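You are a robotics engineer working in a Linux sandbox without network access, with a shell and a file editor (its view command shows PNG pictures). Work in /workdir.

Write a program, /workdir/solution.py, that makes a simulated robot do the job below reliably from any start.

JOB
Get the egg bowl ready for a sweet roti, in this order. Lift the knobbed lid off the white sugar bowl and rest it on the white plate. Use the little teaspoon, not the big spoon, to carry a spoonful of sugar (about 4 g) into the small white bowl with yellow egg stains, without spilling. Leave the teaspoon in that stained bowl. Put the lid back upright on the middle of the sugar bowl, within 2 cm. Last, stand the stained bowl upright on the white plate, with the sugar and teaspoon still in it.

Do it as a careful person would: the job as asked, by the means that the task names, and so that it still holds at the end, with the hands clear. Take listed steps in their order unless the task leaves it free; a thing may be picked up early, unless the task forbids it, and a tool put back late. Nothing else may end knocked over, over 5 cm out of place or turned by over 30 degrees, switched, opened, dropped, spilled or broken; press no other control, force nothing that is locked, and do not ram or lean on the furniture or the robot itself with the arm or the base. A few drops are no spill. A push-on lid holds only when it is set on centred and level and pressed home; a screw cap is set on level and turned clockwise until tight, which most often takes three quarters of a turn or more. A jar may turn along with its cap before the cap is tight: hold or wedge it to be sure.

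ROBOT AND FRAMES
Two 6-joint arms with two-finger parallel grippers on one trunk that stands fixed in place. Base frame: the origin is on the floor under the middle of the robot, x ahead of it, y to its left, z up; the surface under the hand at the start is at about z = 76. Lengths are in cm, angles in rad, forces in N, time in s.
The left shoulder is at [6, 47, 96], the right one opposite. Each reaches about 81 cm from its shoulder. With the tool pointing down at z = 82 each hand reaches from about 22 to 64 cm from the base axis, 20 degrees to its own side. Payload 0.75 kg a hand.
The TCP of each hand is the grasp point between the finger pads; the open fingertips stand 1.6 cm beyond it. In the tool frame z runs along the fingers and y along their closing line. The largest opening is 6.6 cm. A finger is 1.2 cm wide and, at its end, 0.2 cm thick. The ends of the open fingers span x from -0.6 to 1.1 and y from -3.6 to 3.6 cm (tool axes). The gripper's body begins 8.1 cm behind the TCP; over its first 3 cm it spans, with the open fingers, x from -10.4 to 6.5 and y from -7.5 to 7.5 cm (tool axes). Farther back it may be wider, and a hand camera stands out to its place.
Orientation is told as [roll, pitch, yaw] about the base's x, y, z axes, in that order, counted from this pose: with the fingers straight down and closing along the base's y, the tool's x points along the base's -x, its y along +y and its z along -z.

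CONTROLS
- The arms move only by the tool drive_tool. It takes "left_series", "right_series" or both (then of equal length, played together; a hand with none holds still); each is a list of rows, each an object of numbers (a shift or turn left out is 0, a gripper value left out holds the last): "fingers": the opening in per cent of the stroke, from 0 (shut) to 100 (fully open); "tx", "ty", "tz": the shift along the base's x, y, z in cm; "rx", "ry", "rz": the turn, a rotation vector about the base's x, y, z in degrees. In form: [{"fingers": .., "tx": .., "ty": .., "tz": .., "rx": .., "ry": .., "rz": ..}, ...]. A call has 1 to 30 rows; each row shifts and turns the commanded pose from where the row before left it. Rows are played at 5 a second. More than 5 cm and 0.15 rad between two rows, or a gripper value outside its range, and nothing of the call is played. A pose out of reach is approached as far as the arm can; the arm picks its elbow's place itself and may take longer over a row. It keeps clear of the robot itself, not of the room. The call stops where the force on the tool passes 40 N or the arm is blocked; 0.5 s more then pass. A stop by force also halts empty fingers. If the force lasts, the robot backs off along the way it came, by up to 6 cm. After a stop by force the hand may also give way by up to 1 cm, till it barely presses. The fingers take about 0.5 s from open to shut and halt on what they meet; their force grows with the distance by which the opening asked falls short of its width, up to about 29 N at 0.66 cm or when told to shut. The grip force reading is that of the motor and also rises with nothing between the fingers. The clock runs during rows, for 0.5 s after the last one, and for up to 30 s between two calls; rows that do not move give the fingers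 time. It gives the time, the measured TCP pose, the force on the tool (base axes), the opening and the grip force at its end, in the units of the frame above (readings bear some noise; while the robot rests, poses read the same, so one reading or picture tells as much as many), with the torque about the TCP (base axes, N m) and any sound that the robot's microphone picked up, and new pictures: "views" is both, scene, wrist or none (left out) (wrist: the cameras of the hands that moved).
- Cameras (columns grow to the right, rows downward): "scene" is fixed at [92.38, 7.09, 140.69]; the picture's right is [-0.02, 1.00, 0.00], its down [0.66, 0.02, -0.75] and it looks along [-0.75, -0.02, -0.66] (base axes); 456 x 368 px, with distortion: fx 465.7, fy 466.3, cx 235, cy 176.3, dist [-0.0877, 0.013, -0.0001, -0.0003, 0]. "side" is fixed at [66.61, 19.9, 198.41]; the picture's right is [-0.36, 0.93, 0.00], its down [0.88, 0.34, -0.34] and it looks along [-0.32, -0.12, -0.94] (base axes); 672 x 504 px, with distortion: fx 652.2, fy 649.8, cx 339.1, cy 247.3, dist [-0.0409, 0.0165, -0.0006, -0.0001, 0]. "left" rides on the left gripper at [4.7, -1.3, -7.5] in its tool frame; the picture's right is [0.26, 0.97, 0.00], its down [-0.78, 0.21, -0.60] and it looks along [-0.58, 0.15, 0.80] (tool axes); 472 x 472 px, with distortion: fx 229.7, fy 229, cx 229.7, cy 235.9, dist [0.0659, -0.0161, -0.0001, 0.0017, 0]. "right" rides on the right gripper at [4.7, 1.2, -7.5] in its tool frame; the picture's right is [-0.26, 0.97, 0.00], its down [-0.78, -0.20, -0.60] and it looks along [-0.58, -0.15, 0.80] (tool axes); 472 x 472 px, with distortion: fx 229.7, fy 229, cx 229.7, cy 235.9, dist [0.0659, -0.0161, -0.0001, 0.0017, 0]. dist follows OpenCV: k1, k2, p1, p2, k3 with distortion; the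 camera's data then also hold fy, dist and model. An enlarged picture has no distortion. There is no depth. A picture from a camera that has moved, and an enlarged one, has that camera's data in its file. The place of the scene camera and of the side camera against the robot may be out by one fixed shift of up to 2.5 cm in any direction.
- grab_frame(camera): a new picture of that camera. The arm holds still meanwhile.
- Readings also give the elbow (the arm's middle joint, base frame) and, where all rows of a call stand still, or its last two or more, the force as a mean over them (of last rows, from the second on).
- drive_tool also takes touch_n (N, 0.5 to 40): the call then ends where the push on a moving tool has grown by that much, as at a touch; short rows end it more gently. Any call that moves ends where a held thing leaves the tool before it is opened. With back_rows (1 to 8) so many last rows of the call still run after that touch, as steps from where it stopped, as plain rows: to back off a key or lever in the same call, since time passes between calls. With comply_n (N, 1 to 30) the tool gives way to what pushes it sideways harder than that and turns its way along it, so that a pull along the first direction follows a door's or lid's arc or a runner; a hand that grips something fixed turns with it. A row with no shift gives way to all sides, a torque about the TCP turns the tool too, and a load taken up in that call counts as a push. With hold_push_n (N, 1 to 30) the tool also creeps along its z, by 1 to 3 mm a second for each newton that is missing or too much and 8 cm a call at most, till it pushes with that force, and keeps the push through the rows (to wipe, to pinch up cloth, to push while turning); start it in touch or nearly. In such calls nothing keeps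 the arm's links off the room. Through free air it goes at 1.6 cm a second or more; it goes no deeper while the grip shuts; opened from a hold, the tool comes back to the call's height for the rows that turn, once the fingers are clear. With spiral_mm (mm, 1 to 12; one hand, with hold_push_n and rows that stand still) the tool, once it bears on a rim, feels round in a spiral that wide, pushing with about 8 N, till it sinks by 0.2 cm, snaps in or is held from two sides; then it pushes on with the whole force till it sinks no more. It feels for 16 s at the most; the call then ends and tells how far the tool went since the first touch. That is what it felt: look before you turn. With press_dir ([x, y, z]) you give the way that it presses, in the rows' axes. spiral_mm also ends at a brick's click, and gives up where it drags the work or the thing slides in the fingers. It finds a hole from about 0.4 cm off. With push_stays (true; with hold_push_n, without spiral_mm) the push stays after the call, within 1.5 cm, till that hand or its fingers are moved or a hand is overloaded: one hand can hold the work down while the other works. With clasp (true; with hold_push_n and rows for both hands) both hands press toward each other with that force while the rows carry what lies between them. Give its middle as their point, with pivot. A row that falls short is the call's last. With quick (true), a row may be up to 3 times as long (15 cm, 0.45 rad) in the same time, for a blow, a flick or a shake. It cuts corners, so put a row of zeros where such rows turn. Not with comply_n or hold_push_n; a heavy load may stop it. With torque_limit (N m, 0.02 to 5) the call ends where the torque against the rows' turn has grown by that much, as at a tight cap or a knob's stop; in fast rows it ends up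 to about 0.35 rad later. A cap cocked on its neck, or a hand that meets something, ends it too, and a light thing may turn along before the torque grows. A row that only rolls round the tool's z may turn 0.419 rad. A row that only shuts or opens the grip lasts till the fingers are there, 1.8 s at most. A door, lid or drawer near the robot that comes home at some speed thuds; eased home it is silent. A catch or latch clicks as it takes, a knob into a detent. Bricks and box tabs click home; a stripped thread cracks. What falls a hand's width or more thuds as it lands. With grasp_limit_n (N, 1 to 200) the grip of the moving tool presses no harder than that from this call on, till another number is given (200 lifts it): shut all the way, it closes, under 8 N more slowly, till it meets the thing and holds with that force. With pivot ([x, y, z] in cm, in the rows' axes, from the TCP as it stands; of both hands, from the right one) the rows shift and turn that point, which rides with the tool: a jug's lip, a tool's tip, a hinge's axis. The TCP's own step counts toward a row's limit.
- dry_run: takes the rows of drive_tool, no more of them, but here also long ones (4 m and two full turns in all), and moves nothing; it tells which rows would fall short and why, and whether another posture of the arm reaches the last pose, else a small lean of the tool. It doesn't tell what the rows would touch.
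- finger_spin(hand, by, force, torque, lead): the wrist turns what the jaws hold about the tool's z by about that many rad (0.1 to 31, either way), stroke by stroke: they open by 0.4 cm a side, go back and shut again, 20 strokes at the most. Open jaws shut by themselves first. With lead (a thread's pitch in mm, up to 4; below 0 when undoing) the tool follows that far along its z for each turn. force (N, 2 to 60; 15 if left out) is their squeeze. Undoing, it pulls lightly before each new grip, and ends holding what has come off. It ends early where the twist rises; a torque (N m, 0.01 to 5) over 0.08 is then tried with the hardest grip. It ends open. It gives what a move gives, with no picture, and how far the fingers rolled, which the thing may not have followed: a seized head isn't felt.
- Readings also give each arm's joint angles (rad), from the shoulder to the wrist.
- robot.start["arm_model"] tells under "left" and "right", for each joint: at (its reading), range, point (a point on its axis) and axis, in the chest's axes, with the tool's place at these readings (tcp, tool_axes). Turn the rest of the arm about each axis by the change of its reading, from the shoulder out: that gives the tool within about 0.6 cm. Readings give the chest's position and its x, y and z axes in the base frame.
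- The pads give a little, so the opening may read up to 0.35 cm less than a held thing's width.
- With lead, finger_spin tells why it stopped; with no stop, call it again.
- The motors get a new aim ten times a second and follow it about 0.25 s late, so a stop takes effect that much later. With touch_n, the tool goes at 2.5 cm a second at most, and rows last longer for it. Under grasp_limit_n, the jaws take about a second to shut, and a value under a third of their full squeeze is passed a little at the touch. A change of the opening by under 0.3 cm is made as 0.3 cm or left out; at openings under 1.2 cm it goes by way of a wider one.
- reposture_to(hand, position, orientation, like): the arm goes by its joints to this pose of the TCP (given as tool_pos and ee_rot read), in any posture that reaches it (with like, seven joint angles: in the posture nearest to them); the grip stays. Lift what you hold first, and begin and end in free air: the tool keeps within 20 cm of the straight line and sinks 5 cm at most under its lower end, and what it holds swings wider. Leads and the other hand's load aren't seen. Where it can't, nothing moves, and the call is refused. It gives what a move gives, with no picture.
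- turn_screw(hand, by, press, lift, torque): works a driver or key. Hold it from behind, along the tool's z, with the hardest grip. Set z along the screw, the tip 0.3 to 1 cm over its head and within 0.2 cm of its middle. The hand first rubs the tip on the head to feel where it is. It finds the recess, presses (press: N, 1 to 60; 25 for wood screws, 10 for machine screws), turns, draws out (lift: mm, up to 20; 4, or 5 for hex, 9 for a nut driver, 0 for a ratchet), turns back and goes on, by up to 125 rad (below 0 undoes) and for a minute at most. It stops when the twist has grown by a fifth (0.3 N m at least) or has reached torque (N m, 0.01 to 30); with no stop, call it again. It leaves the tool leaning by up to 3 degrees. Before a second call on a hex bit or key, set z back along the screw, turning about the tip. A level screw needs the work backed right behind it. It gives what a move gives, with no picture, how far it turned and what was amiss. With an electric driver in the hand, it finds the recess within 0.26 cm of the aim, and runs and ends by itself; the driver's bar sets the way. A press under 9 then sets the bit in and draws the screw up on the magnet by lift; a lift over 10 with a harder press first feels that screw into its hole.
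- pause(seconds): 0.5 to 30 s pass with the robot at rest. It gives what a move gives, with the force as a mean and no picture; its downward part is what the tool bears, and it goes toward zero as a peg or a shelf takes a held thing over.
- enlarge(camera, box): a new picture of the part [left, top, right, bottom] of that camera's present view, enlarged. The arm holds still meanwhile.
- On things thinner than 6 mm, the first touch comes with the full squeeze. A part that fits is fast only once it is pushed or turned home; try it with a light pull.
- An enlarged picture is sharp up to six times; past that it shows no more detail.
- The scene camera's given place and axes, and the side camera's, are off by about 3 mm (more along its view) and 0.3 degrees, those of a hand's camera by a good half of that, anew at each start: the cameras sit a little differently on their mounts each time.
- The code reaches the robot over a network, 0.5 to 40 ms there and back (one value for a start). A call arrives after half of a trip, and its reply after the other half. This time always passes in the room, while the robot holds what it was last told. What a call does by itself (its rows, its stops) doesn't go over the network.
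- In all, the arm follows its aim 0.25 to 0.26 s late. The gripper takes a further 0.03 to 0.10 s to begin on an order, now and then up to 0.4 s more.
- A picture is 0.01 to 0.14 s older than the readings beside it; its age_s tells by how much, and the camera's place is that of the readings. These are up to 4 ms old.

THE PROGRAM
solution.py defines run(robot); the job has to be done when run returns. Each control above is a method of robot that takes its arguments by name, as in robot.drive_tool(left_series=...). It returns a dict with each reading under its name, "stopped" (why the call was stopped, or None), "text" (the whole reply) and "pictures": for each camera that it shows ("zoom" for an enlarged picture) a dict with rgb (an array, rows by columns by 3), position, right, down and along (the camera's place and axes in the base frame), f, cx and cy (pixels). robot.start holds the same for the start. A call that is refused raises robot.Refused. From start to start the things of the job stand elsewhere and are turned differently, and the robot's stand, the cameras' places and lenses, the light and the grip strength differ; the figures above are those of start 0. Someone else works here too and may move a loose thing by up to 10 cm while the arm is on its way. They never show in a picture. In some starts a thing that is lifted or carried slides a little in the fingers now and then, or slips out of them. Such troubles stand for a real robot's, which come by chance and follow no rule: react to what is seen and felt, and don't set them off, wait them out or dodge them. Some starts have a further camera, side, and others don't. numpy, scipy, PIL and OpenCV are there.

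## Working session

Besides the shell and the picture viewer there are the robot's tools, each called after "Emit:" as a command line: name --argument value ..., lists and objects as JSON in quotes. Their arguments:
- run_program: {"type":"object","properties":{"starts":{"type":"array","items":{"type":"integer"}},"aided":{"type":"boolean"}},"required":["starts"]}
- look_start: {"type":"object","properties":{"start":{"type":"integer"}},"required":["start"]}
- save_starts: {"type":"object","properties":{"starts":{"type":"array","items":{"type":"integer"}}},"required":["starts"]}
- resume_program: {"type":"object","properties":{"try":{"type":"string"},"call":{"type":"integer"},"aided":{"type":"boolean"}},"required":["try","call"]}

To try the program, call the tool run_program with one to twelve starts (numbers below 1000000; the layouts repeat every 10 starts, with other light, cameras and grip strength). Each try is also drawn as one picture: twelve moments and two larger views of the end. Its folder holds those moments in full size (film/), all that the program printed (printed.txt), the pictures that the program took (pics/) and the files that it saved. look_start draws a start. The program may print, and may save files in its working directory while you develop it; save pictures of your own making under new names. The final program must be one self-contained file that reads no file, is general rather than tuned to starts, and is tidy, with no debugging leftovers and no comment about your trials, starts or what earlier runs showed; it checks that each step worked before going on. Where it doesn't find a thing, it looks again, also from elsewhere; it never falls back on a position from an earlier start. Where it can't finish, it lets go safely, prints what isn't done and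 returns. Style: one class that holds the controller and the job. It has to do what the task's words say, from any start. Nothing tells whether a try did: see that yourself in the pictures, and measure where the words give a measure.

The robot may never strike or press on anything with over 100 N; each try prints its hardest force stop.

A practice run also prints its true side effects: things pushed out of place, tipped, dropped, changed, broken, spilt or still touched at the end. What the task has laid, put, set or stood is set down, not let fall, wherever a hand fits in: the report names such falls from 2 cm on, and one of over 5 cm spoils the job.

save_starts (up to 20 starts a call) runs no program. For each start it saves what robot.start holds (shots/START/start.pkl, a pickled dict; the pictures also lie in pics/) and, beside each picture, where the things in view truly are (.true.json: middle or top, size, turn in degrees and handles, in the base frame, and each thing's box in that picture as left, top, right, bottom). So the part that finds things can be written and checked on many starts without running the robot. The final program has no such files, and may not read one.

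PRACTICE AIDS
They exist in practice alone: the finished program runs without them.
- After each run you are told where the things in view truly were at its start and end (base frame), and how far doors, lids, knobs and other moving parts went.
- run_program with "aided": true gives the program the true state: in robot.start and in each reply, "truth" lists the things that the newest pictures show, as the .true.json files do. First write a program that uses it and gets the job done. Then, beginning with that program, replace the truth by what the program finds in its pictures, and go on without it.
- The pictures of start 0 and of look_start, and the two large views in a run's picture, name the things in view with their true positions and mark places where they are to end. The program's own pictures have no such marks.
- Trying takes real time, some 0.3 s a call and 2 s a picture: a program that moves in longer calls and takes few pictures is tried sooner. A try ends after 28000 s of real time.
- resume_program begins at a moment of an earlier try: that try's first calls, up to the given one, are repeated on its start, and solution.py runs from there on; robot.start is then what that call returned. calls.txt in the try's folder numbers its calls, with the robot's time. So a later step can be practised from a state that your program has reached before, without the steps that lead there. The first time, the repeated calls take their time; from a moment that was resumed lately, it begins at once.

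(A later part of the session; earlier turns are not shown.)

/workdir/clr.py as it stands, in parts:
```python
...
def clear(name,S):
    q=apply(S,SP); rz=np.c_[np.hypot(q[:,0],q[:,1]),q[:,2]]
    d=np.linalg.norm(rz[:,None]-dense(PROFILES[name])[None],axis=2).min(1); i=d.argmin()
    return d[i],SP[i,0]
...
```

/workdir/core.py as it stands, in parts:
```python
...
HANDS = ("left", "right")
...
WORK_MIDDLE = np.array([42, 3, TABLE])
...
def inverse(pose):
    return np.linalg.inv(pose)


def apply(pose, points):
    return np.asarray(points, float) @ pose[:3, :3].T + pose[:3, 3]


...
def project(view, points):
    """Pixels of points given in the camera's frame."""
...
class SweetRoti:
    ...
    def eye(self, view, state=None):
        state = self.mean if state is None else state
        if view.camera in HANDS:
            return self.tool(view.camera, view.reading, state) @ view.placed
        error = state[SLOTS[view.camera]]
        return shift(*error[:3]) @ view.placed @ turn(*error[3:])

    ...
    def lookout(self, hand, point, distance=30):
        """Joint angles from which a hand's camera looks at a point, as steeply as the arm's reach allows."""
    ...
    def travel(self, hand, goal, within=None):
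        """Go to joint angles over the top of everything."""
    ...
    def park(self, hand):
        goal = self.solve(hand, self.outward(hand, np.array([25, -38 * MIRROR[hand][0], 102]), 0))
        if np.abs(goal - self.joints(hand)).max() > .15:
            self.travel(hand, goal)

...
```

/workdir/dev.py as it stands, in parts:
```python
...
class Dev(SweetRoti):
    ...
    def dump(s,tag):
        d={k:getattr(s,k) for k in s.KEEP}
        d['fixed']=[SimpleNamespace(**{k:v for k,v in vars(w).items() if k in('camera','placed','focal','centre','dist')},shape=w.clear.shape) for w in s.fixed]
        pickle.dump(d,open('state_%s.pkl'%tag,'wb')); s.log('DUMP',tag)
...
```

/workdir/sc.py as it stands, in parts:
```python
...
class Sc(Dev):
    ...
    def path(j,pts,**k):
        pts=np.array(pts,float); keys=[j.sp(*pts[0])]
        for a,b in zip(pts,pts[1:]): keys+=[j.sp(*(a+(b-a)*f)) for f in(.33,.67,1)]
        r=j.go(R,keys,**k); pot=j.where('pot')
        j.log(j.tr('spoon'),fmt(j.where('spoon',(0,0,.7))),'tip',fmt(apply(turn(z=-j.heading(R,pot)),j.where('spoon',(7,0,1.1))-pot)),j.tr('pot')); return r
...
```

```bash
cd /workdir && sed -n 880,1330p core.py
```

```text
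            for (x0, x1, y, z0, z1), points in boxes:
                low, high = np.array([x0, -y, z0]), np.array([x1, y, z1])
                local = apply(inverse(pose), points)
                least = min(least, np.maximum(low - local, local - high).max(1).min())
                if z1 < -2 or not touching:
                    least = min(least, apply(pose, list(product(*zip(low, high))))[:, 2].min() - TABLE)
        return least

    def load_gap(self, name, poses):
        """The least gap between a thing at these poses and the other things."""
        tree = cKDTree(self.cloud(self.riders(name)))
        return min(tree.query(apply(pose, self.surfaces[name][::2]), distance_upper_bound=3)[0].min() for pose in poses)

    def ease(self, hand, keys, opening, touching):
        """How comfortable joint angles are, by reach and by clearance; below zero if they will not do."""
        if keys is None or min(self.room(hand, joints) for joints in keys) < .02:
            return -1.0
        gap = self.clearance(hand, keys, opening, touching)
        return -1.0 if gap < .3 else min(.45, *(self.room(hand, joints) for joints in keys)) + .15 * min(gap, 1.5)

    def lid_grasp(self, hand, tilt):
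        return self.aim(hand, (.27, 0, .55), self.where("lid", (0, 0, 8.8)), tilt)

    def rim_grasp(self, hand, tilt, spin, swing):
        heading = self.heading(hand, self.where("bowl")) + swing
        wall = self.where("bowl") + apply(turn(z=heading), (-5.42, 0, 4.55))
        return tool_pose(wall, heading, tilt, spin) @ shift(-.27, 0, -1.0)

    def handle_grasp(self, along, tilt, spin=0.0):
        """The fingers on the edges of the spoon's handle, as deep as the table lets them go."""
        height = np.interp(along, SPOON[:, 0], SPOON[:, 2])
        pose = tool_pose((along, 0, height), 0, tilt, spin) @ shift(-.27, 0, -1.2)
        lowest = apply(pose, [(.8, 0, 1.55), (-.23, 0, 1.55)])[:, 2].min()
        return self.frame("spoon") @ pose @ shift(z=lowest / np.cos(tilt))

    def approach(self, grasp):
        """Poses on the way to a grasp."""
        return [shift(z=8) @ grasp @ shift(z=-3), grasp @ shift(z=-4), grasp @ shift(z=-1.5), grasp]

    def level(self, hand, held, spin, point, target, pitch=0.0):
        """The outward pose that brings a point of a held thing to a target, the thing level or pitched by so much."""
        up = turn(z=-spin)[:3, :3] @ held[:3, :3] @ [-np.sin(pitch), 0, np.cos(pitch)]
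        twist = up[0] * up[1] / (up[0] ** 2 + .02)
        tilt = np.arctan2(-up[0] * np.hypot(1, twist), -up[2])
        return self.aim(hand, apply(held, point), target, tilt, spin + np.arctan(twist))

    def in_hand(self, hand):
        return inverse(self.tool(hand)) @ self.frame(self.grips[hand].name)

    def standing(self, hand, name, held, spin, foot):
        return self.level(hand, held, spin, (0, 0, FOOT[name]), foot)

    def seat(self, support):
        """The point on which a thing is to stand: on another thing, or as given on the table."""
        return self.where(support, (0, 0, SEAT[support])) if isinstance(support, str) else support

    def plan_move(self, name, support):
        """The easiest way for one hand to take the lid or the bowl and stand it on a support, if there is one."""
        if name == "lid":
            options = [(hand, partial(self.lid_grasp, hand, tilt), 0.0, .1 * tilt)
                       for hand, tilt in product(HANDS, np.radians(np.arange(22, 65, 6)))]
        else:
            options = [(hand, partial(self.rim_grasp, hand, tilt, spin, swing), spin,
                        1.5 * tilt + .2 * abs(swing) + .03 * (spin * MIRROR[hand][0] > 0))
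                       for hand, tilt, spin, swing in product(HANDS, np.radians([18, 25, 32]), (np.pi / 2, -np.pi / 2),
                                                              (0, .6, -.6))]
        best = None
        for hand, grasp, spin, cost in options:
            held = inverse(grasp()) @ self.frame(name)
            down = self.chain(hand, [self.standing(hand, name, held, spin, self.seat(support))])
            pick = self.chain(hand, self.approach(grasp()))
            ease = self.ease(hand, down and pick and pick + down, OPENING[name], (name, *self.supports(name, support)))
            if ease > 0 and (best is None or ease - cost > best[0]):
                best = ease - cost, hand, grasp, spin
        return best and best[1:]

    def supports(self, name, support):
        return [other for other in (self.things[name].holder, support) if isinstance(other, str)]

    def free_spots(self, name):
        """Points of the table, between those on which things were seen, that are well clear of other things."""
        hull = cv2.convexHull(np.array(self.table_points, np.float32))
        tree = cKDTree(self.cloud(self.riders(name))[:, :2])
        spots = [np.array([x, y, TABLE]) for x, y in product(np.arange(24, 62, 1.5), np.arange(-36, 40, 1.5))
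                 if cv2.pointPolygonTest(hull, (x, y), True) > -.5]
        return [spot for spot in spots if tree.query(spot[:2])[0] > {"lid": 5, "bowl": 7, "spoon": 2.5}[name]]

    def plan_relay(self, name):
        """A spot on the table that both hands reach well, and a way to bring a thing there."""
        spots = sorted(self.free_spots(name), key=lambda spot: max(
            np.linalg.norm(spot - arm.shoulder) for arm in self.arms.values()))
        for spot in spots[:12]:
            plan = self.plan_move(name, spot)
            if plan:
                return plan, spot
        raise Setback("the %s is out of reach" % LABELS[name])

    # ------------------------------------------------------------------ handling

    def raised(self, hand, joints, height):
        """The same posture with the shoulder lifted until the TCP is about this high."""
        point = self.forward(hand, joints)[:3, 3]
        angle = max(height - point[2], 0) / np.linalg.norm((point - self.arms[hand].shoulder)[:2])
        return joints + angle * np.array([0, -1, 0, 0, np.cos(joints[3]), 0])

    def travel(self, hand, goal, within=None):
        """Go to joint angles over the top of everything."""
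        start = self.joints(hand)
        far = np.linalg.norm((self.forward(hand, goal) - self.tool(hand))[:2, 3]) > 5
        need = min(2.5, self.clearance(hand, [start, goal], 6.6) - .2)
        for height in TABLE + np.array([0, 14, 18, 23, 29])[int(far):]:
            keys = between([start, self.raised(hand, start, height), self.raised(hand, goal, height), goal], .08)
            poses = hand in self.grips and [self.forward(hand, joints) @ self.in_hand(hand) for joints in keys]
            if self.clearance(hand, keys, 6.6) > need and (not poses or self.load_gap(self.grips[hand].name, poses) > 1.5):
                break
        self.go(hand, keys[1:], 4.0, within)

    def slide(self, hand, pose, speed=1.5, within=None, free=True):
        """Go straight to a pose near by."""
        start = self.tool(hand)
        count = int(np.linalg.norm(pose[:3, 3] - start[:3, 3]) / 1.5) + 1
        keys = self.chain(hand, [blend(start, pose, (i + 1) / count) for i in range(count)], self.joints(hand))
        if keys is None:
            raise Setback("the %s arm does not reach" % hand)
        self.go(hand, keys, speed, within, free)

    def park(self, hand):
        goal = self.solve(hand, self.outward(hand, np.array([25, -38 * MIRROR[hand][0], 102]), 0))
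        if np.abs(goal - self.joints(hand)).max() > .15:
            self.travel(hand, goal)

    def make_way(self, hand, joints=None):
        """Park the other hand if it is free. Returns whether this hand can then go to these joint angles."""
        other = HANDS[hand == "left"]
        if other not in self.grips:
            self.park(other)
        return joints is None or np.linalg.norm((self.forward(hand, joints) - self.tool(other))[:3, 3]) > 22

    def pick(self, hand, name, grasp, spin=0.0):
        """Close in on a thing, looking at each stage, and take it."""
        self.make_way(hand)
        self.sight_in(hand)
        keys = self.chain(hand, self.approach(grasp()))
        if keys is None:
            raise Setback("the %s is out of reach" % LABELS[name])
        self.travel(hand, keys[0])
        self.watch(hand, name)
        self.grip(hand, OPENING[name])
        for stage, within in ((1, .35), (2, .18)):
            self.slide(hand, self.approach(grasp())[stage], 2.0, within)
            self.watch(hand, name)
        if name == "spoon":
            self.slide(hand, shift(z=-.2) @ grasp(), .6, free=False)
        else:
            self.slide(hand, grasp(), .8, .18)
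        tool, pose = self.tool(hand), self.frame(name)
        width = self.grip(hand, 0)
        if not WIDTHS[name][0] < width < WIDTHS[name][1]:
            self.let_go(hand, OPENING[name])
            raise Setback("the fingers missed the %s" % LABELS[name])
        aside = (inverse(tool) @ grasp())[1, 3]
        self.put(name, self.tool(hand) @ shift(y=-aside) @ inverse(tool) @ pose, np.zeros(6), hand)
        self.loosen(name, [.15, .1, .15, .04, .04, .02], self.tool(hand))
        self.grips[hand] = SimpleNamespace(name=name, spin=spin, width=width)

    def check_grip(self, hand):
        if self.now[hand + "_gripper_width"] < .4 * self.grips[hand].width:
            raise Setback("the %s slipped out" % LABELS[self.grips[hand].name])

    def let_go(self, hand, opening):
        """Open the fingers, draw them back, and open them fully well above."""
        self.grip(hand, opening)
        self.slide(hand, self.tool(hand) @ shift(z=-3.5), free=False)
        self.go(hand, [self.raised(hand, self.joints(hand), self.tool(hand)[2, 3] + 7)])
        self.grip(hand, 6.6, 1)

    def release(self, hand, pose, spread, holder):
        """Let go of a thing that then lies at about this pose."""
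        grip = self.grips.pop(hand)
        self.put(grip.name, pose, spread, holder)
        self.let_go(hand, grip.width + 1.3)

    def convey(self, hand, pose_at, goal, hover):
        """Carry a held thing, as low as is safe, to hover over a goal; pose_at gives the hand's pose for its foot."""
        name, held = self.grips[hand].name, self.in_hand(hand)
        start = self.where(name, (0, 0, FOOT[name]))
        for rise in (1.5, 2.5, 4, 6, 8, 11):
            top = max(start[2], goal[2]) + rise
            up, across = between([start, [*start[:2], top]], 1.5), between([[*start[:2], top], [*goal[:2], top]], 1.5)
            across = np.linspace(across[0], across[-1], max(len(across), 14))
            down = between([across[-1], goal + [0, 0, hover]], 1.5)
            poses = [pose_at(point, part) for point, part in zip(across, np.linspace(0, 1, len(across)))]
            keys = self.chain(hand, [pose_at(point, 0) for point in up[1:]] + poses
                              + [pose_at(point, 1) for point in down], self.joints(hand))
            if keys and self.load_gap(name, [pose @ held for pose in poses]) > 1.2 and self.clearance(
                    hand, keys[len(up) - 1:-len(down)], 1) > 1:
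                self.go(hand, keys, 2.2)
                self.check_grip(hand)
                return
        raise Setback("there is no clear way for the %s" % LABELS[name])

    def set_down(self, hand, support):
        """Carry the held lid or bowl to a support, lower it until it stands, and let go."""
        name, holder = self.grips[hand].name, support if isinstance(support, str) else None

        def pose_at(point, _=0):
            return self.standing(hand, name, self.in_hand(hand), self.grips[hand].spin, point)

        self.convey(hand, pose_at, self.seat(support), 2.5)
        for height in (2.5, 1):
            self.go(hand, self.keys(hand, [pose_at(self.seat(support) + [0, 0, height])]), 1.2, .2)
            self.watch(hand, *filter(None, [holder]))
        self.check_grip(hand)
        self.go(hand, self.keys(hand, [pose_at(self.seat(support) + [0, 0, .9])]), .8, .15)
        self.go(hand, self.keys(hand, [pose_at(self.seat(support) - [0, 0, .25])]), .5, free=False)
        pose = upright(self.frame(name))
        pose[2, 3] = self.seat(support)[2] - FOOT[name]
        self.release(hand, pose, [.3, .3, .1, .04, .04, 0] if holder == "pot" else [.4, .4, .05, .01, .01, 0], holder)

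    def keys(self, hand, poses):
        keys = self.chain(hand, poses, self.joints(hand))
        if keys is None:
            raise Setback("the %s arm does not reach" % hand)
        return keys

    def stands_on(self, name, support):
        pose = self.frame(name)
        off = np.linalg.norm(apply(pose, (0, 0, FOOT[name])) - self.seat(support))
        return off < {"pot": .7, "plate": 2.2}[support] and pose[2, 2] > np.cos(np.radians(7))

    def move(self, name, support):
        """Stand the lid or the bowl on a support, by way of the table where no one hand reaches both."""
        for _ in range(4):
            hand, goal = self.things[name].holder, support
            self.locate(support)
            if hand not in HANDS:
                self.locate(name)
                if self.stands_on(name, support):
                    return
                plan = self.plan_move(name, support)
                if plan is None:
                    plan, goal = self.plan_relay(name)
                hand = plan[0]
                self.pick(hand, name, *plan[1:])
            self.set_down(hand, goal)
            self.observe(self.picture(hand))
        raise Setback("the %s does not stand right" % LABELS[name])

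    # ------------------------------------------------------------------ the spoon

    def scoop_poses(self, held, path):
        pot = self.where("pot")
        out = turn(z=self.heading("right", pot))
        return [self.level("right", held, 0, SPOON_TIP, pot + apply(out, (ahead, 0, height)), np.radians(pitch))
                for ahead, height, pitch in path]

    def scoop_path(self, held):
        """The steepest way into the sugar that the arm reaches, and how much flatter than the best it is."""
        for flatter in (0, .25, .5, .75, 1):
            path = SCOOP_STEEP + flatter * (SCOOP_FLAT - SCOOP_STEEP)
            keys = self.chain("right", self.scoop_poses(held, [SCOOP_HOVER, *path]))
            if keys and min(self.room("right", joints) for joints in keys) > .1:
                return path, flatter
        return None, 2

    def plan_scoop_grasp(self):
        """The easiest grasp that holds the spoon for scooping as it lies, if there is one."""
        best = None
        for tilt in np.radians([42, 48]):
            grasp = partial(self.handle_grasp, -2.8, tilt)
            keys = self.chain("right", self.approach(grasp()))
            ease = self.ease("right", keys, OPENING["spoon"], self.riders(self.things["spoon"].holder or "spoon"))
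            if ease > .2:
                ease -= tilt + self.scoop_path(inverse(grasp()) @ self.frame("spoon"))[1]
                best = max(best or (ease, grasp), (ease, grasp), key=lambda option: option[0])

    def plan_staging(self):
        """A free place on the table where the spoon would lie well for the scooping grasp."""
        spots, thing, state = self.free_spots("spoon"), self.things["spoon"], self.mean[SLOTS["spoon"]].copy()
        tree, start = cKDTree(np.array(spots)), self.where("spoon")
        places = sorted(((np.linalg.norm(spot - start) + 4 * abs(swing), shift(*spot) @ turn(z=self.heading("right", spot) + swing))
                         for spot, swing in product(spots, (.25, .6, .9, -.25, -.6))), key=lambda place: place[0])
        try:
            self.mean[SLOTS["spoon"]] = 0
            for _, pose in places:
                if tree.query(apply(pose, [(-6, 0, 0), (-3, 0, 0), (3, 0, 0), (5.5, 0, 0)]))[0].max() < 1.1:
                    self.things["spoon"] = SimpleNamespace(holder=None, pose=pose)
                    if self.plan_scoop_grasp():
                        return pose
        finally:
            self.things["spoon"], self.mean[SLOTS["spoon"]] = thing, state
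        raise Setback("there is no room to turn the teaspoon round")

    def turn_spoon(self):
        """Take the spoon by its middle and lay it down so that it points away from the right shoulder."""
        goal, start = self.plan_staging(), self.frame("spoon")
        angle = wrap(bearing(goal[:, 0]) - bearing(start[:, 0]))
        best = None
        for hand, tilt, spin, swing in product(HANDS, (0, .3, -.3), (0, np.pi), (angle, angle - 2 * np.pi * np.sign(angle))):
            grasp = partial(self.handle_grasp, -.6, tilt, spin)
            local = inverse(start) @ grasp()
            turning = [shift(*start[:3, 3] + part * (goal - start)[:3, 3] + [0, 0, 3])
                       @ turn(z=bearing(start[:, 0]) + part * swing) @ local for part in np.linspace(0, 1, 14)]
            keys = self.chain(hand, self.approach(grasp()) + turning + [goal @ local])
            ease = self.ease(hand, keys and keys[:4] + keys[-1:], OPENING["spoon"], ["spoon"])
            if ease > 0 and (best is None or ease - .2 * abs(tilt) - .02 * abs(swing) > best[0]):
                best = ease - .2 * abs(tilt) - .02 * abs(swing), hand, grasp, spin, swing
        if best is None:
            raise Setback("the teaspoon is out of reach")
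        _, hand, grasp, spin, swing = best
        self.pick(hand, "spoon", grasp, spin)
        self.grips[hand].name, first = "spoon", bearing(self.frame("spoon")[:, 0])

        def pose_at(point, part):
            return shift(*point) @ turn(z=first + part * swing) @ inverse(self.in_hand(hand))

        self.convey(hand, pose_at, goal[:3, 3], 1.2)
        self.observe(self.picture(hand))
        self.slide(hand, pose_at(goal[:3, 3] + [0, 0, .8], 1), 1.0, .2)
        self.slide(hand, pose_at(goal[:3, 3] - [0, 0, .1], 1), .5, free=False)
        pose = upright(self.frame("spoon"))
        pose[2, 3] = TABLE
        self.release(hand, pose, [.4, .3, .01, 0, 0, .05], None)

    def take_spoon(self):
        for _ in range(3):
            self.locate("spoon")
            grasp = self.plan_scoop_grasp()
            if grasp:
                self.pick("right", "spoon", grasp)
                self.slide("right", shift(z=4) @ self.tool("right"))
                self.check_grip("right")
                return
            self.turn_spoon()
        raise Setback("the teaspoon does not lie well")

    def follow_scoop(self, path, speed, within=None, free=True):
        poses = self.scoop_poses(self.in_hand("right"), between(np.array(path) / [1, 1, 8], .5) * [1, 1, 8])
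        self.go("right", self.keys("right", poses), speed, within, free)
        self.check_grip("right")

    def look_at_spoon(self, vessel):
        """Make sure of the held spoon and of a vessel under it. Returns the close-ups that show the spoon."""
        self.observe(self.picture("right"))
        views = list(self.close_ups(self.where("spoon", (4, 0, -2))))
        seen = [self.observe(view) for view in views]
        if not any("spoon" in names for names in seen):
            self.confirm("spoon", self.views_of(self.where("spoon", (4, 0, 0)), ["left"]))
        if not any(vessel in names for names in seen) and self.locate(vessel):
            raise Setback("the %s has been moved" % LABELS[vessel])
        return [view for view, names in zip(views, seen) if "spoon" in names]

    def scoop(self):
        self.locate("pot")
        self.travel("right", self.keys("right", self.scoop_poses(self.in_hand("right"), [(0, 14, 20)]))[0])
        self.watch("right", "pot")
        self.follow_scoop([SCOOP_HOVER], 2.0, .3)
        self.look_at_spoon("pot")
        path = self.scoop_path(self.in_hand("right"))[0]
        if path is None:
            raise Setback("the sugar bowl is out of reach")
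        self.follow_scoop([SCOOP_HOVER, *path[:2]], 1.5, .2)
        self.follow_scoop([*path[1:], *SCOOP_OUT], 1.2, free=False)
        self.sugar = "spoon"
        self.look_at_spoon("pot")

    def plan_pour(self):
        """Joint angles that tip the spoon out over the bowl's middle, and that then lay it in the bowl."""
        held, bowl, best = self.in_hand("right"), self.where("bowl"), None
        heading = self.heading("right", bowl)
        for swing, lead, roll in product((.7, .35, 1.1, -.35, -.7, -1.1), (2, .8), (15, 35, 55)):
            side = -np.sign(swing)
            tipping = [spoon_pose(bowl, heading + swing * part ** lead, 2.3 - .6 * part, 3 + 5.8 * (1 - part) ** 2,
                                  40 * part, 78 * side * part ** lead) for part in np.linspace(.1, 1, 10)]
            laying = [spoon_pose(bowl, heading + swing, 1.0, height, 39, side * roll) for height in (2.6, 1.9, 1.25)]
            keys = self.chain("right", [pose @ inverse(held) for pose in tipping + laying], self.joints("right"))
            ease = self.ease("right", keys and keys[::3], 1, ["bowl"])
            if ease > 0:
                ease += .1 * self.room_left_by(laying[-1]) - .002 * roll + .02 * lead
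                if best is None or ease > best[0]:
                    best = ease, keys[:10], (heading + swing, side * roll)
        if best is None:
            raise Setback("the egg bowl is out of reach")
        return best[1:]

    def room_left_by(self, pose):
        """How far the spoon's handle, so posed, would be from the left hand's ways to the pot and to the bowl."""
        shoulder, end = self.arms["left"].shoulder[:2], apply(pose, (-7, 0, 0))[:2]
        ways = np.vstack([self.where(name)[:2] + np.arange(first, 20)[:, None] * unit(shoulder - self.where(name)[:2])
                          for name, first in (("pot", 8), ("bowl", 4))])
        return min(np.linalg.norm(ways - end, axis=1).min(), 10) / 4

    def pour(self):
        """Carry the spoonful level to the egg bowl and tip it in."""
        self.locate("bowl")
        bowl, start = self.where("bowl"), self.where("spoon", SPOON_TIP)
        goal = bowl + apply(turn(z=self.heading("right", bowl)), (2.3, 0, 9))
        held = self.in_hand("right")
        poses = [self.level("right", held, 0, SPOON_TIP, point, -.05) for point in between([start, goal], 1.5)]
        self.go("right", self.keys("right", poses), 1.3)
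        self.check_grip("right")
        self.look_at_spoon("bowl")
        keys, self.grips["right"].laying = self.plan_pour()
        self.go("right", keys, 1.8)
        self.check_grip("right")
        self.sugar = "bowl"

    def lay_spoon(self):
        heading, roll = self.grips["right"].laying
        self.look_at_spoon("bowl")
        for height, within in ((2.3, .2), (1.25, None)):
            pose = spoon_pose(self.where("bowl"), heading, 1.0, height, 39, roll)
            self.slide("right", pose @ inverse(self.in_hand("right")), 1.2 if within else .6, within, bool(within))
        self.release("right", spoon_pose(self.where("bowl"), heading, 1.5, 1.3, 36), [.8, .4, .3, .2, .06, .08], "bowl")

    def add_sugar(self):
        """Bring a spoonful of sugar into the egg bowl and leave the spoon there."""
        if "right" not in self.grips:
            self.take_spoon()
        if self.sugar == "pot":
            self.scoop()
        if self.sugar == "spoon":
            self.pour()
        self.lay_spoon()
        self.observe(self.picture("right"))
        self.locate("spoon")

    # ------------------------------------------------------------------ the job

    def survey(self):
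        for hand in HANDS:
            self.park(hand)
        for name in ("bowl", "pot", "plate", "spoon"):
            self.locate(name)

    def run(self):
        self.survey()
        self.move("lid", "plate")
        self.add_sugar()
        self.move("lid", "pot")
        self.move("bowl", "plate")
        for hand in HANDS:
            self.park(hand)
```

```bash
cd /workdir && cat dev.py off.py t1.py lm.sh mont.py; python mont.py pics/a.png 2 600 runs/015_start6/o008_find_spoon.jpg runs/015_start6/o024_find_spoon.jpg
```

```text
import sys; sys.path.insert(0,'/workdir')
import core, pickle, time, json, traceback
from core import *
NAME={'pot':'sugar bowl','bowl':'small white bowl','plate':'used plate','spoon':'teaspoon','lid':'sugar bowl lid'}
MID={'pot':3.25,'bowl':3.05,'plate':1,'spoon':.7,'lid':7.6}
def overlay(job,view,names=None,scale=1):
    names=names or list(job.things); im=cv2.resize(view.image[...,::-1].astype(np.uint8),None,fx=scale,fy=scale,interpolation=cv2.INTER_CUBIC)
    if not names: return im
    line=job.outline(view,names,job.mean)
    if len(line.pixels):
        gap,worth,sight=job.find_edges(view,line,2)
        for u,g,w,s in zip(line.pixels,gap,worth,sight):
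            if np.abs(u).max()<3000: cv2.circle(im,tuple(np.round(((u+.5)*scale-.5)*16).astype(int)),13,(255,0,0) if not s else (0,160,0) if w>.5 and abs(g)<1.2 else (0,0,255),-1,cv2.LINE_AA,4)
    return im
def fmt(a,n=2): return str([round(float(x),n) for x in np.ravel(a)]).replace(' ','')
class Dev(SweetRoti):
    depth=0; calls=0
    def __init__(s,robot,state=None):
        s.logf=open('log.txt','w'); s.npic=0; s.truth={}; s.lastfit=None
        if state:
            base=pickle.load(open('/workdir/shots/0/start.pkl','rb'))
            robot.start=dict(robot.start); robot.start.setdefault('arm_model',base['arm_model']); robot.start['pictures']={}
        super().__init__(robot); s.note_truth(robot.start)
        if state: s.load(state)
    def log(s,*a): print('%6.1f'%s.now['t']+' '*s.depth,*a,file=s.logf,flush=True)
    def note_truth(s,o):
        for t in o.get('truth') or []: s.truth[t['name']]=t
    def errs(s):
        o=''
        for t in s.now.get('truth') or []:
            for n in s.things:
                if NAME[n]==t['name']: o+=' %s%s%s'%(n,fmt(s.where(n,(0,0,MID[n]))-t['centre'],1),'t%d/%d'%(round(np.degrees(np.arccos(min(1,s.frame(n)[2,2])))),t['tilt']) if t['tilt'] or s.frame(n)[2,2]<.9995 else '')
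        return o
    def save(s,view,tag,names=None):
        s.npic+=1; cv2.imwrite('o%03d_%s.jpg'%(s.npic,tag),overlay(s,view,names,1.3 if view.camera in HANDS else 1))
    def view(s,camera,picture):
        v=super().view(camera,picture); v.truth=getattr(s,'lasttruth',None); return v
    def fit(s,view,names):
        f=s.lastfit=super().fit(view,names); s.fits=getattr(s,'fits',[])+[f]; return f
    def observe(s,view):
        s.fits=[]; r=super().observe(view); s.save(view,view.camera); f=s.fits[0] if s.fits else None
        s.log('obs',s.npic,view.camera,' '.join('%s%s %.2f/%d'%('' if n in r else '-',n,f.match[n],f.points[n]) for n in f.match if f.points[n]>0) if f else '','st %.1f'%f.strain if f else '','|'+s.errs())
        return r
    def find(s,view,name):
        s.fits=[]; r=super().find(view,name); s.save(view,'find_'+name)
        s.log('FIND',s.npic,view.camera,name,r,' '.join('%.2f/%.1f'%(f.match[name],f.sight[name]) for f in s.fits if f),fmt(s.where(name),1) if r else '',s.things[name].holder if r else '')
        return r
    def passes_for(s,view,name,score):
        r=super().passes_for(view,name,score); s.log('  passes',name,r,'%.2f'%score,'col %.2f'%s.colouring(view,name) if name!='spoon' else '',fmt(s.where(name),1)); return r
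    def go(s,hand,keys,*a,**k):
        t0=s.now['t']; super().go(hand,keys,*a,**k); g=s.forward(hand,keys[-1]); t=s.tool(hand)
        s.log('go',hand[0],fmt(g[:3,3],1),'err',fmt(t[:3,3]-g[:3,3]),'F',fmt(s.now[hand+'_wrist_force'],0),'w',s.now[hand+'_gripper_width'],'dt %.0f'%(s.now['t']-t0))
    def grip(s,hand,*a):
        w=super().grip(hand,*a); s.log('grip',hand[0],a[0],w); return w
    KEEP=('arms','things','mean','cov','grips','table_points','sugar')
    def dump(s,tag):
        d={k:getattr(s,k) for k in s.KEEP}
        d['fixed']=[SimpleNamespace(**{k:v for k,v in vars(w).items() if k in('camera','placed','focal','centre','dist')},shape=w.clear.shape) for w in s.fixed]
        pickle.dump(d,open('state_%s.pkl'%tag,'wb')); s.log('DUMP',tag)
    def load(s,f):
        for k,v in pickle.load(open(f,'rb')).items(): setattr(s,k,v)
        for w in s.fixed: w.clear=np.ones(w.shape)
def traced(name,dump=False):
    def f(s,*a,**k):
        s.log('>',name,*[fmt(x,1) if isinstance(x,np.ndarray) else fmt([y for y in x.args if not isinstance(y,str)]) if isinstance(x,partial) else x for x in a])
        if dump: s.nd=getattr(s,'nd',0)+1; s.dump('%02d%s'%(s.nd,name))
        s.depth+=1
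        try: return getattr(SweetRoti,name)(s,*a,**k)
        except Setback as e:
            if not getattr(e,'told',0): e.told=1; s.log('SETBACK',name,e)
            raise
        finally: s.depth-=1
    setattr(Dev,name,f)
for n in('pick','set_down','take_spoon','turn_spoon','lay_spoon','sight_in','release','regroup','give_up'):
    if hasattr(SweetRoti,n): traced(n)
for n in('move','add_sugar','scoop','pour'): traced(n,True)
from dev import *
from PIL import Image
class Fake:
    def __init__(s,n=0): s.start=pickle.load(open('/workdir/shots/%d/start.pkl'%n,'rb'))
def offline(state=None,n=0):
    import os; c=os.getcwd(); os.chdir('/tmp'); j=Dev(Fake(n),state and '/workdir/'+state); os.chdir(c); return j
def pic(f):
    p=json.load(open(f.replace('.png','.json'))); p['rgb']=np.array(Image.open(f).convert('RGB')); return p
from off import *
import copy,glob
cv2.setNumThreads(1)
def truths(n):
    T={}
    for f in glob.glob(f'/workdir/shots/{n}/pics/*.true.json'):
        t=json.load(open(f)); t=t if isinstance(t,list) else t.get('things',t)
        for x in t: T[x['name']]=x
    return T
if __name__=='__main__':
  cam=sys.argv[1]
  for n in range(20):
    j=offline(None,n); T=truths(n); v=j.view(cam,j.robot.start['pictures'][cam]); out='%2d'%n; t0=time.time()
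    for name in('bowl','pot','plate'):
        j.things={}; j.put(name,np.eye(4),[.5,.5,0,0,0,0])
        if name=='pot': j.put('lid',np.eye(4),[.05,.05,.02,0,0,0],'pot')
        P=j.scan(v,name,np.eye(4),np.array([40,5,TABLE]),42); res=[]
        for sc,p in P[:6]:
            j.put(name,p,[.5,.5,0,0,0,0]); f=j.fit(v,j.riders(name))
            if not f: continue
            m=j.mean; j.mean=f.state; col=j.colouring(v,name); e=np.linalg.norm(j.where(name)[:2]-T[NAME[name]]['centre'][:2]); j.mean=m
            res.append((sc,sum(f.match[k]*f.points[k] for k in f.match)/max(1,sum(f.points.values())),f.sight[name],col,e))
        t=[r for r in res if r[4]<5]; fl=[r for r in res if r[4]>=5]
        g=lambda r:'%.2f m%.2f s%.1f c%.2f'%r[:4]
        out+=' | '+(g(t[0])+' e%.1f'%t[0][4] if t else '-'*26)+' x '+(g(max(fl,key=lambda r:r[1]*(r[3]>.4))) if fl else '')
    print(out,'%.0fs'%(time.time()-t0),flush=True)
#!/bin/bash
# lm.sh rundir first last [cols] [W]: montage of overlays
python3 /workdir/mont.py /workdir/pics/a.png ${4:-5} ${5:-380} $(ls $1/o*.jpg | sed -n "$2,$3p")
import sys
from PIL import Image, ImageDraw
def mont(files,out,cols=4,W=480,H=None,label=True):
    ims=[Image.open(f).convert('RGB') for f in files]
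    H=H or int(W*max(i.height/i.width for i in ims))
    rows=(len(ims)+cols-1)//cols
    m=Image.new('RGB',(W*cols,H*rows))
    for k,im in enumerate(ims):
        s=min(W/im.width,H/im.height); im=im.resize((int(im.width*s),int(im.height*s)),Image.LANCZOS)
        if label: ImageDraw.Draw(im).text((3,3),files[k].split('/')[-1],fill=(255,255,0))
        m.paste(im,((k%cols)*W,(k//cols)*H))
    m.save(out)
if __name__=='__main__':
    mont(sys.argv[4:],sys.argv[1],int(sys.argv[2]),int(sys.argv[3]))
```

View /workdir/pics/a.png

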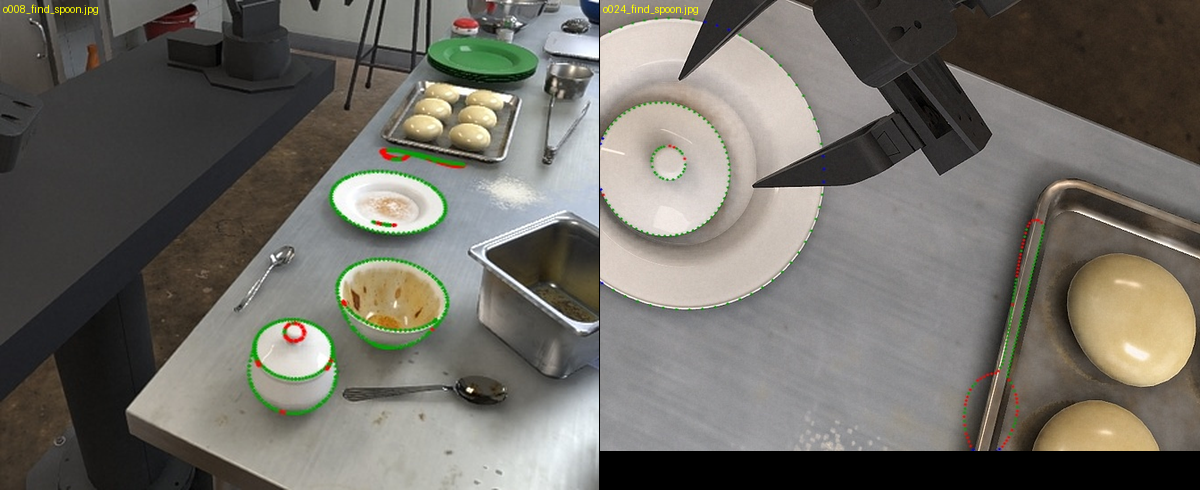

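```bash
cd /workdir && cat > collect.py <<'EOF'
from dev import *
def run(robot):
    j=Dev(robot); D=[]
    for h in HANDS: j.park(h)
    T={t['name']:t for t in robot.start['truth']}
    def zoom(whole,p,r):
        seen=apply(inverse(j.eye(whole)),p); m,h=project(whole,seen),r*whole.focal[0]/seen[2]; size=np.array(whole.clear.shape[::-1])
        o=robot.enlarge(camera=whole.camera,box=np.r_[np.maximum(m-h,0),np.minimum(m+h,size)].astype(int).tolist())
        for t in o['truth']: T[t['name']]=t
        D.append((whole.camera,r,o['pictures']['zoom']))
    for w in j.fixed: zoom(w,WORK_MIDDLE,36)
    for w in j.fixed:
        if 'teaspoon' in T: zoom(w,np.array(T['teaspoon']['centre']),17)
    for h in HANDS:
        q=j.lookout(h,WORK_MIDDLE+[-3,-10 if h=='right' else 0,0])
        if q is not None:
            j.travel(h,q); o=robot.grab_frame(camera=h); D.append((h,{k:v for k,v in j.now.items() if k!='pictures'},o['pictures'][h])); j.park(h)
            for t in o['truth']: T[t['name']]=t
    pickle.dump((D,T),open('data.pkl','wb'))
EOF
cat > solution.py <<'EOF'
import sys; sys.path.insert(0,'/workdir')
from collect import run
EOF
```

```text
(no output)
```

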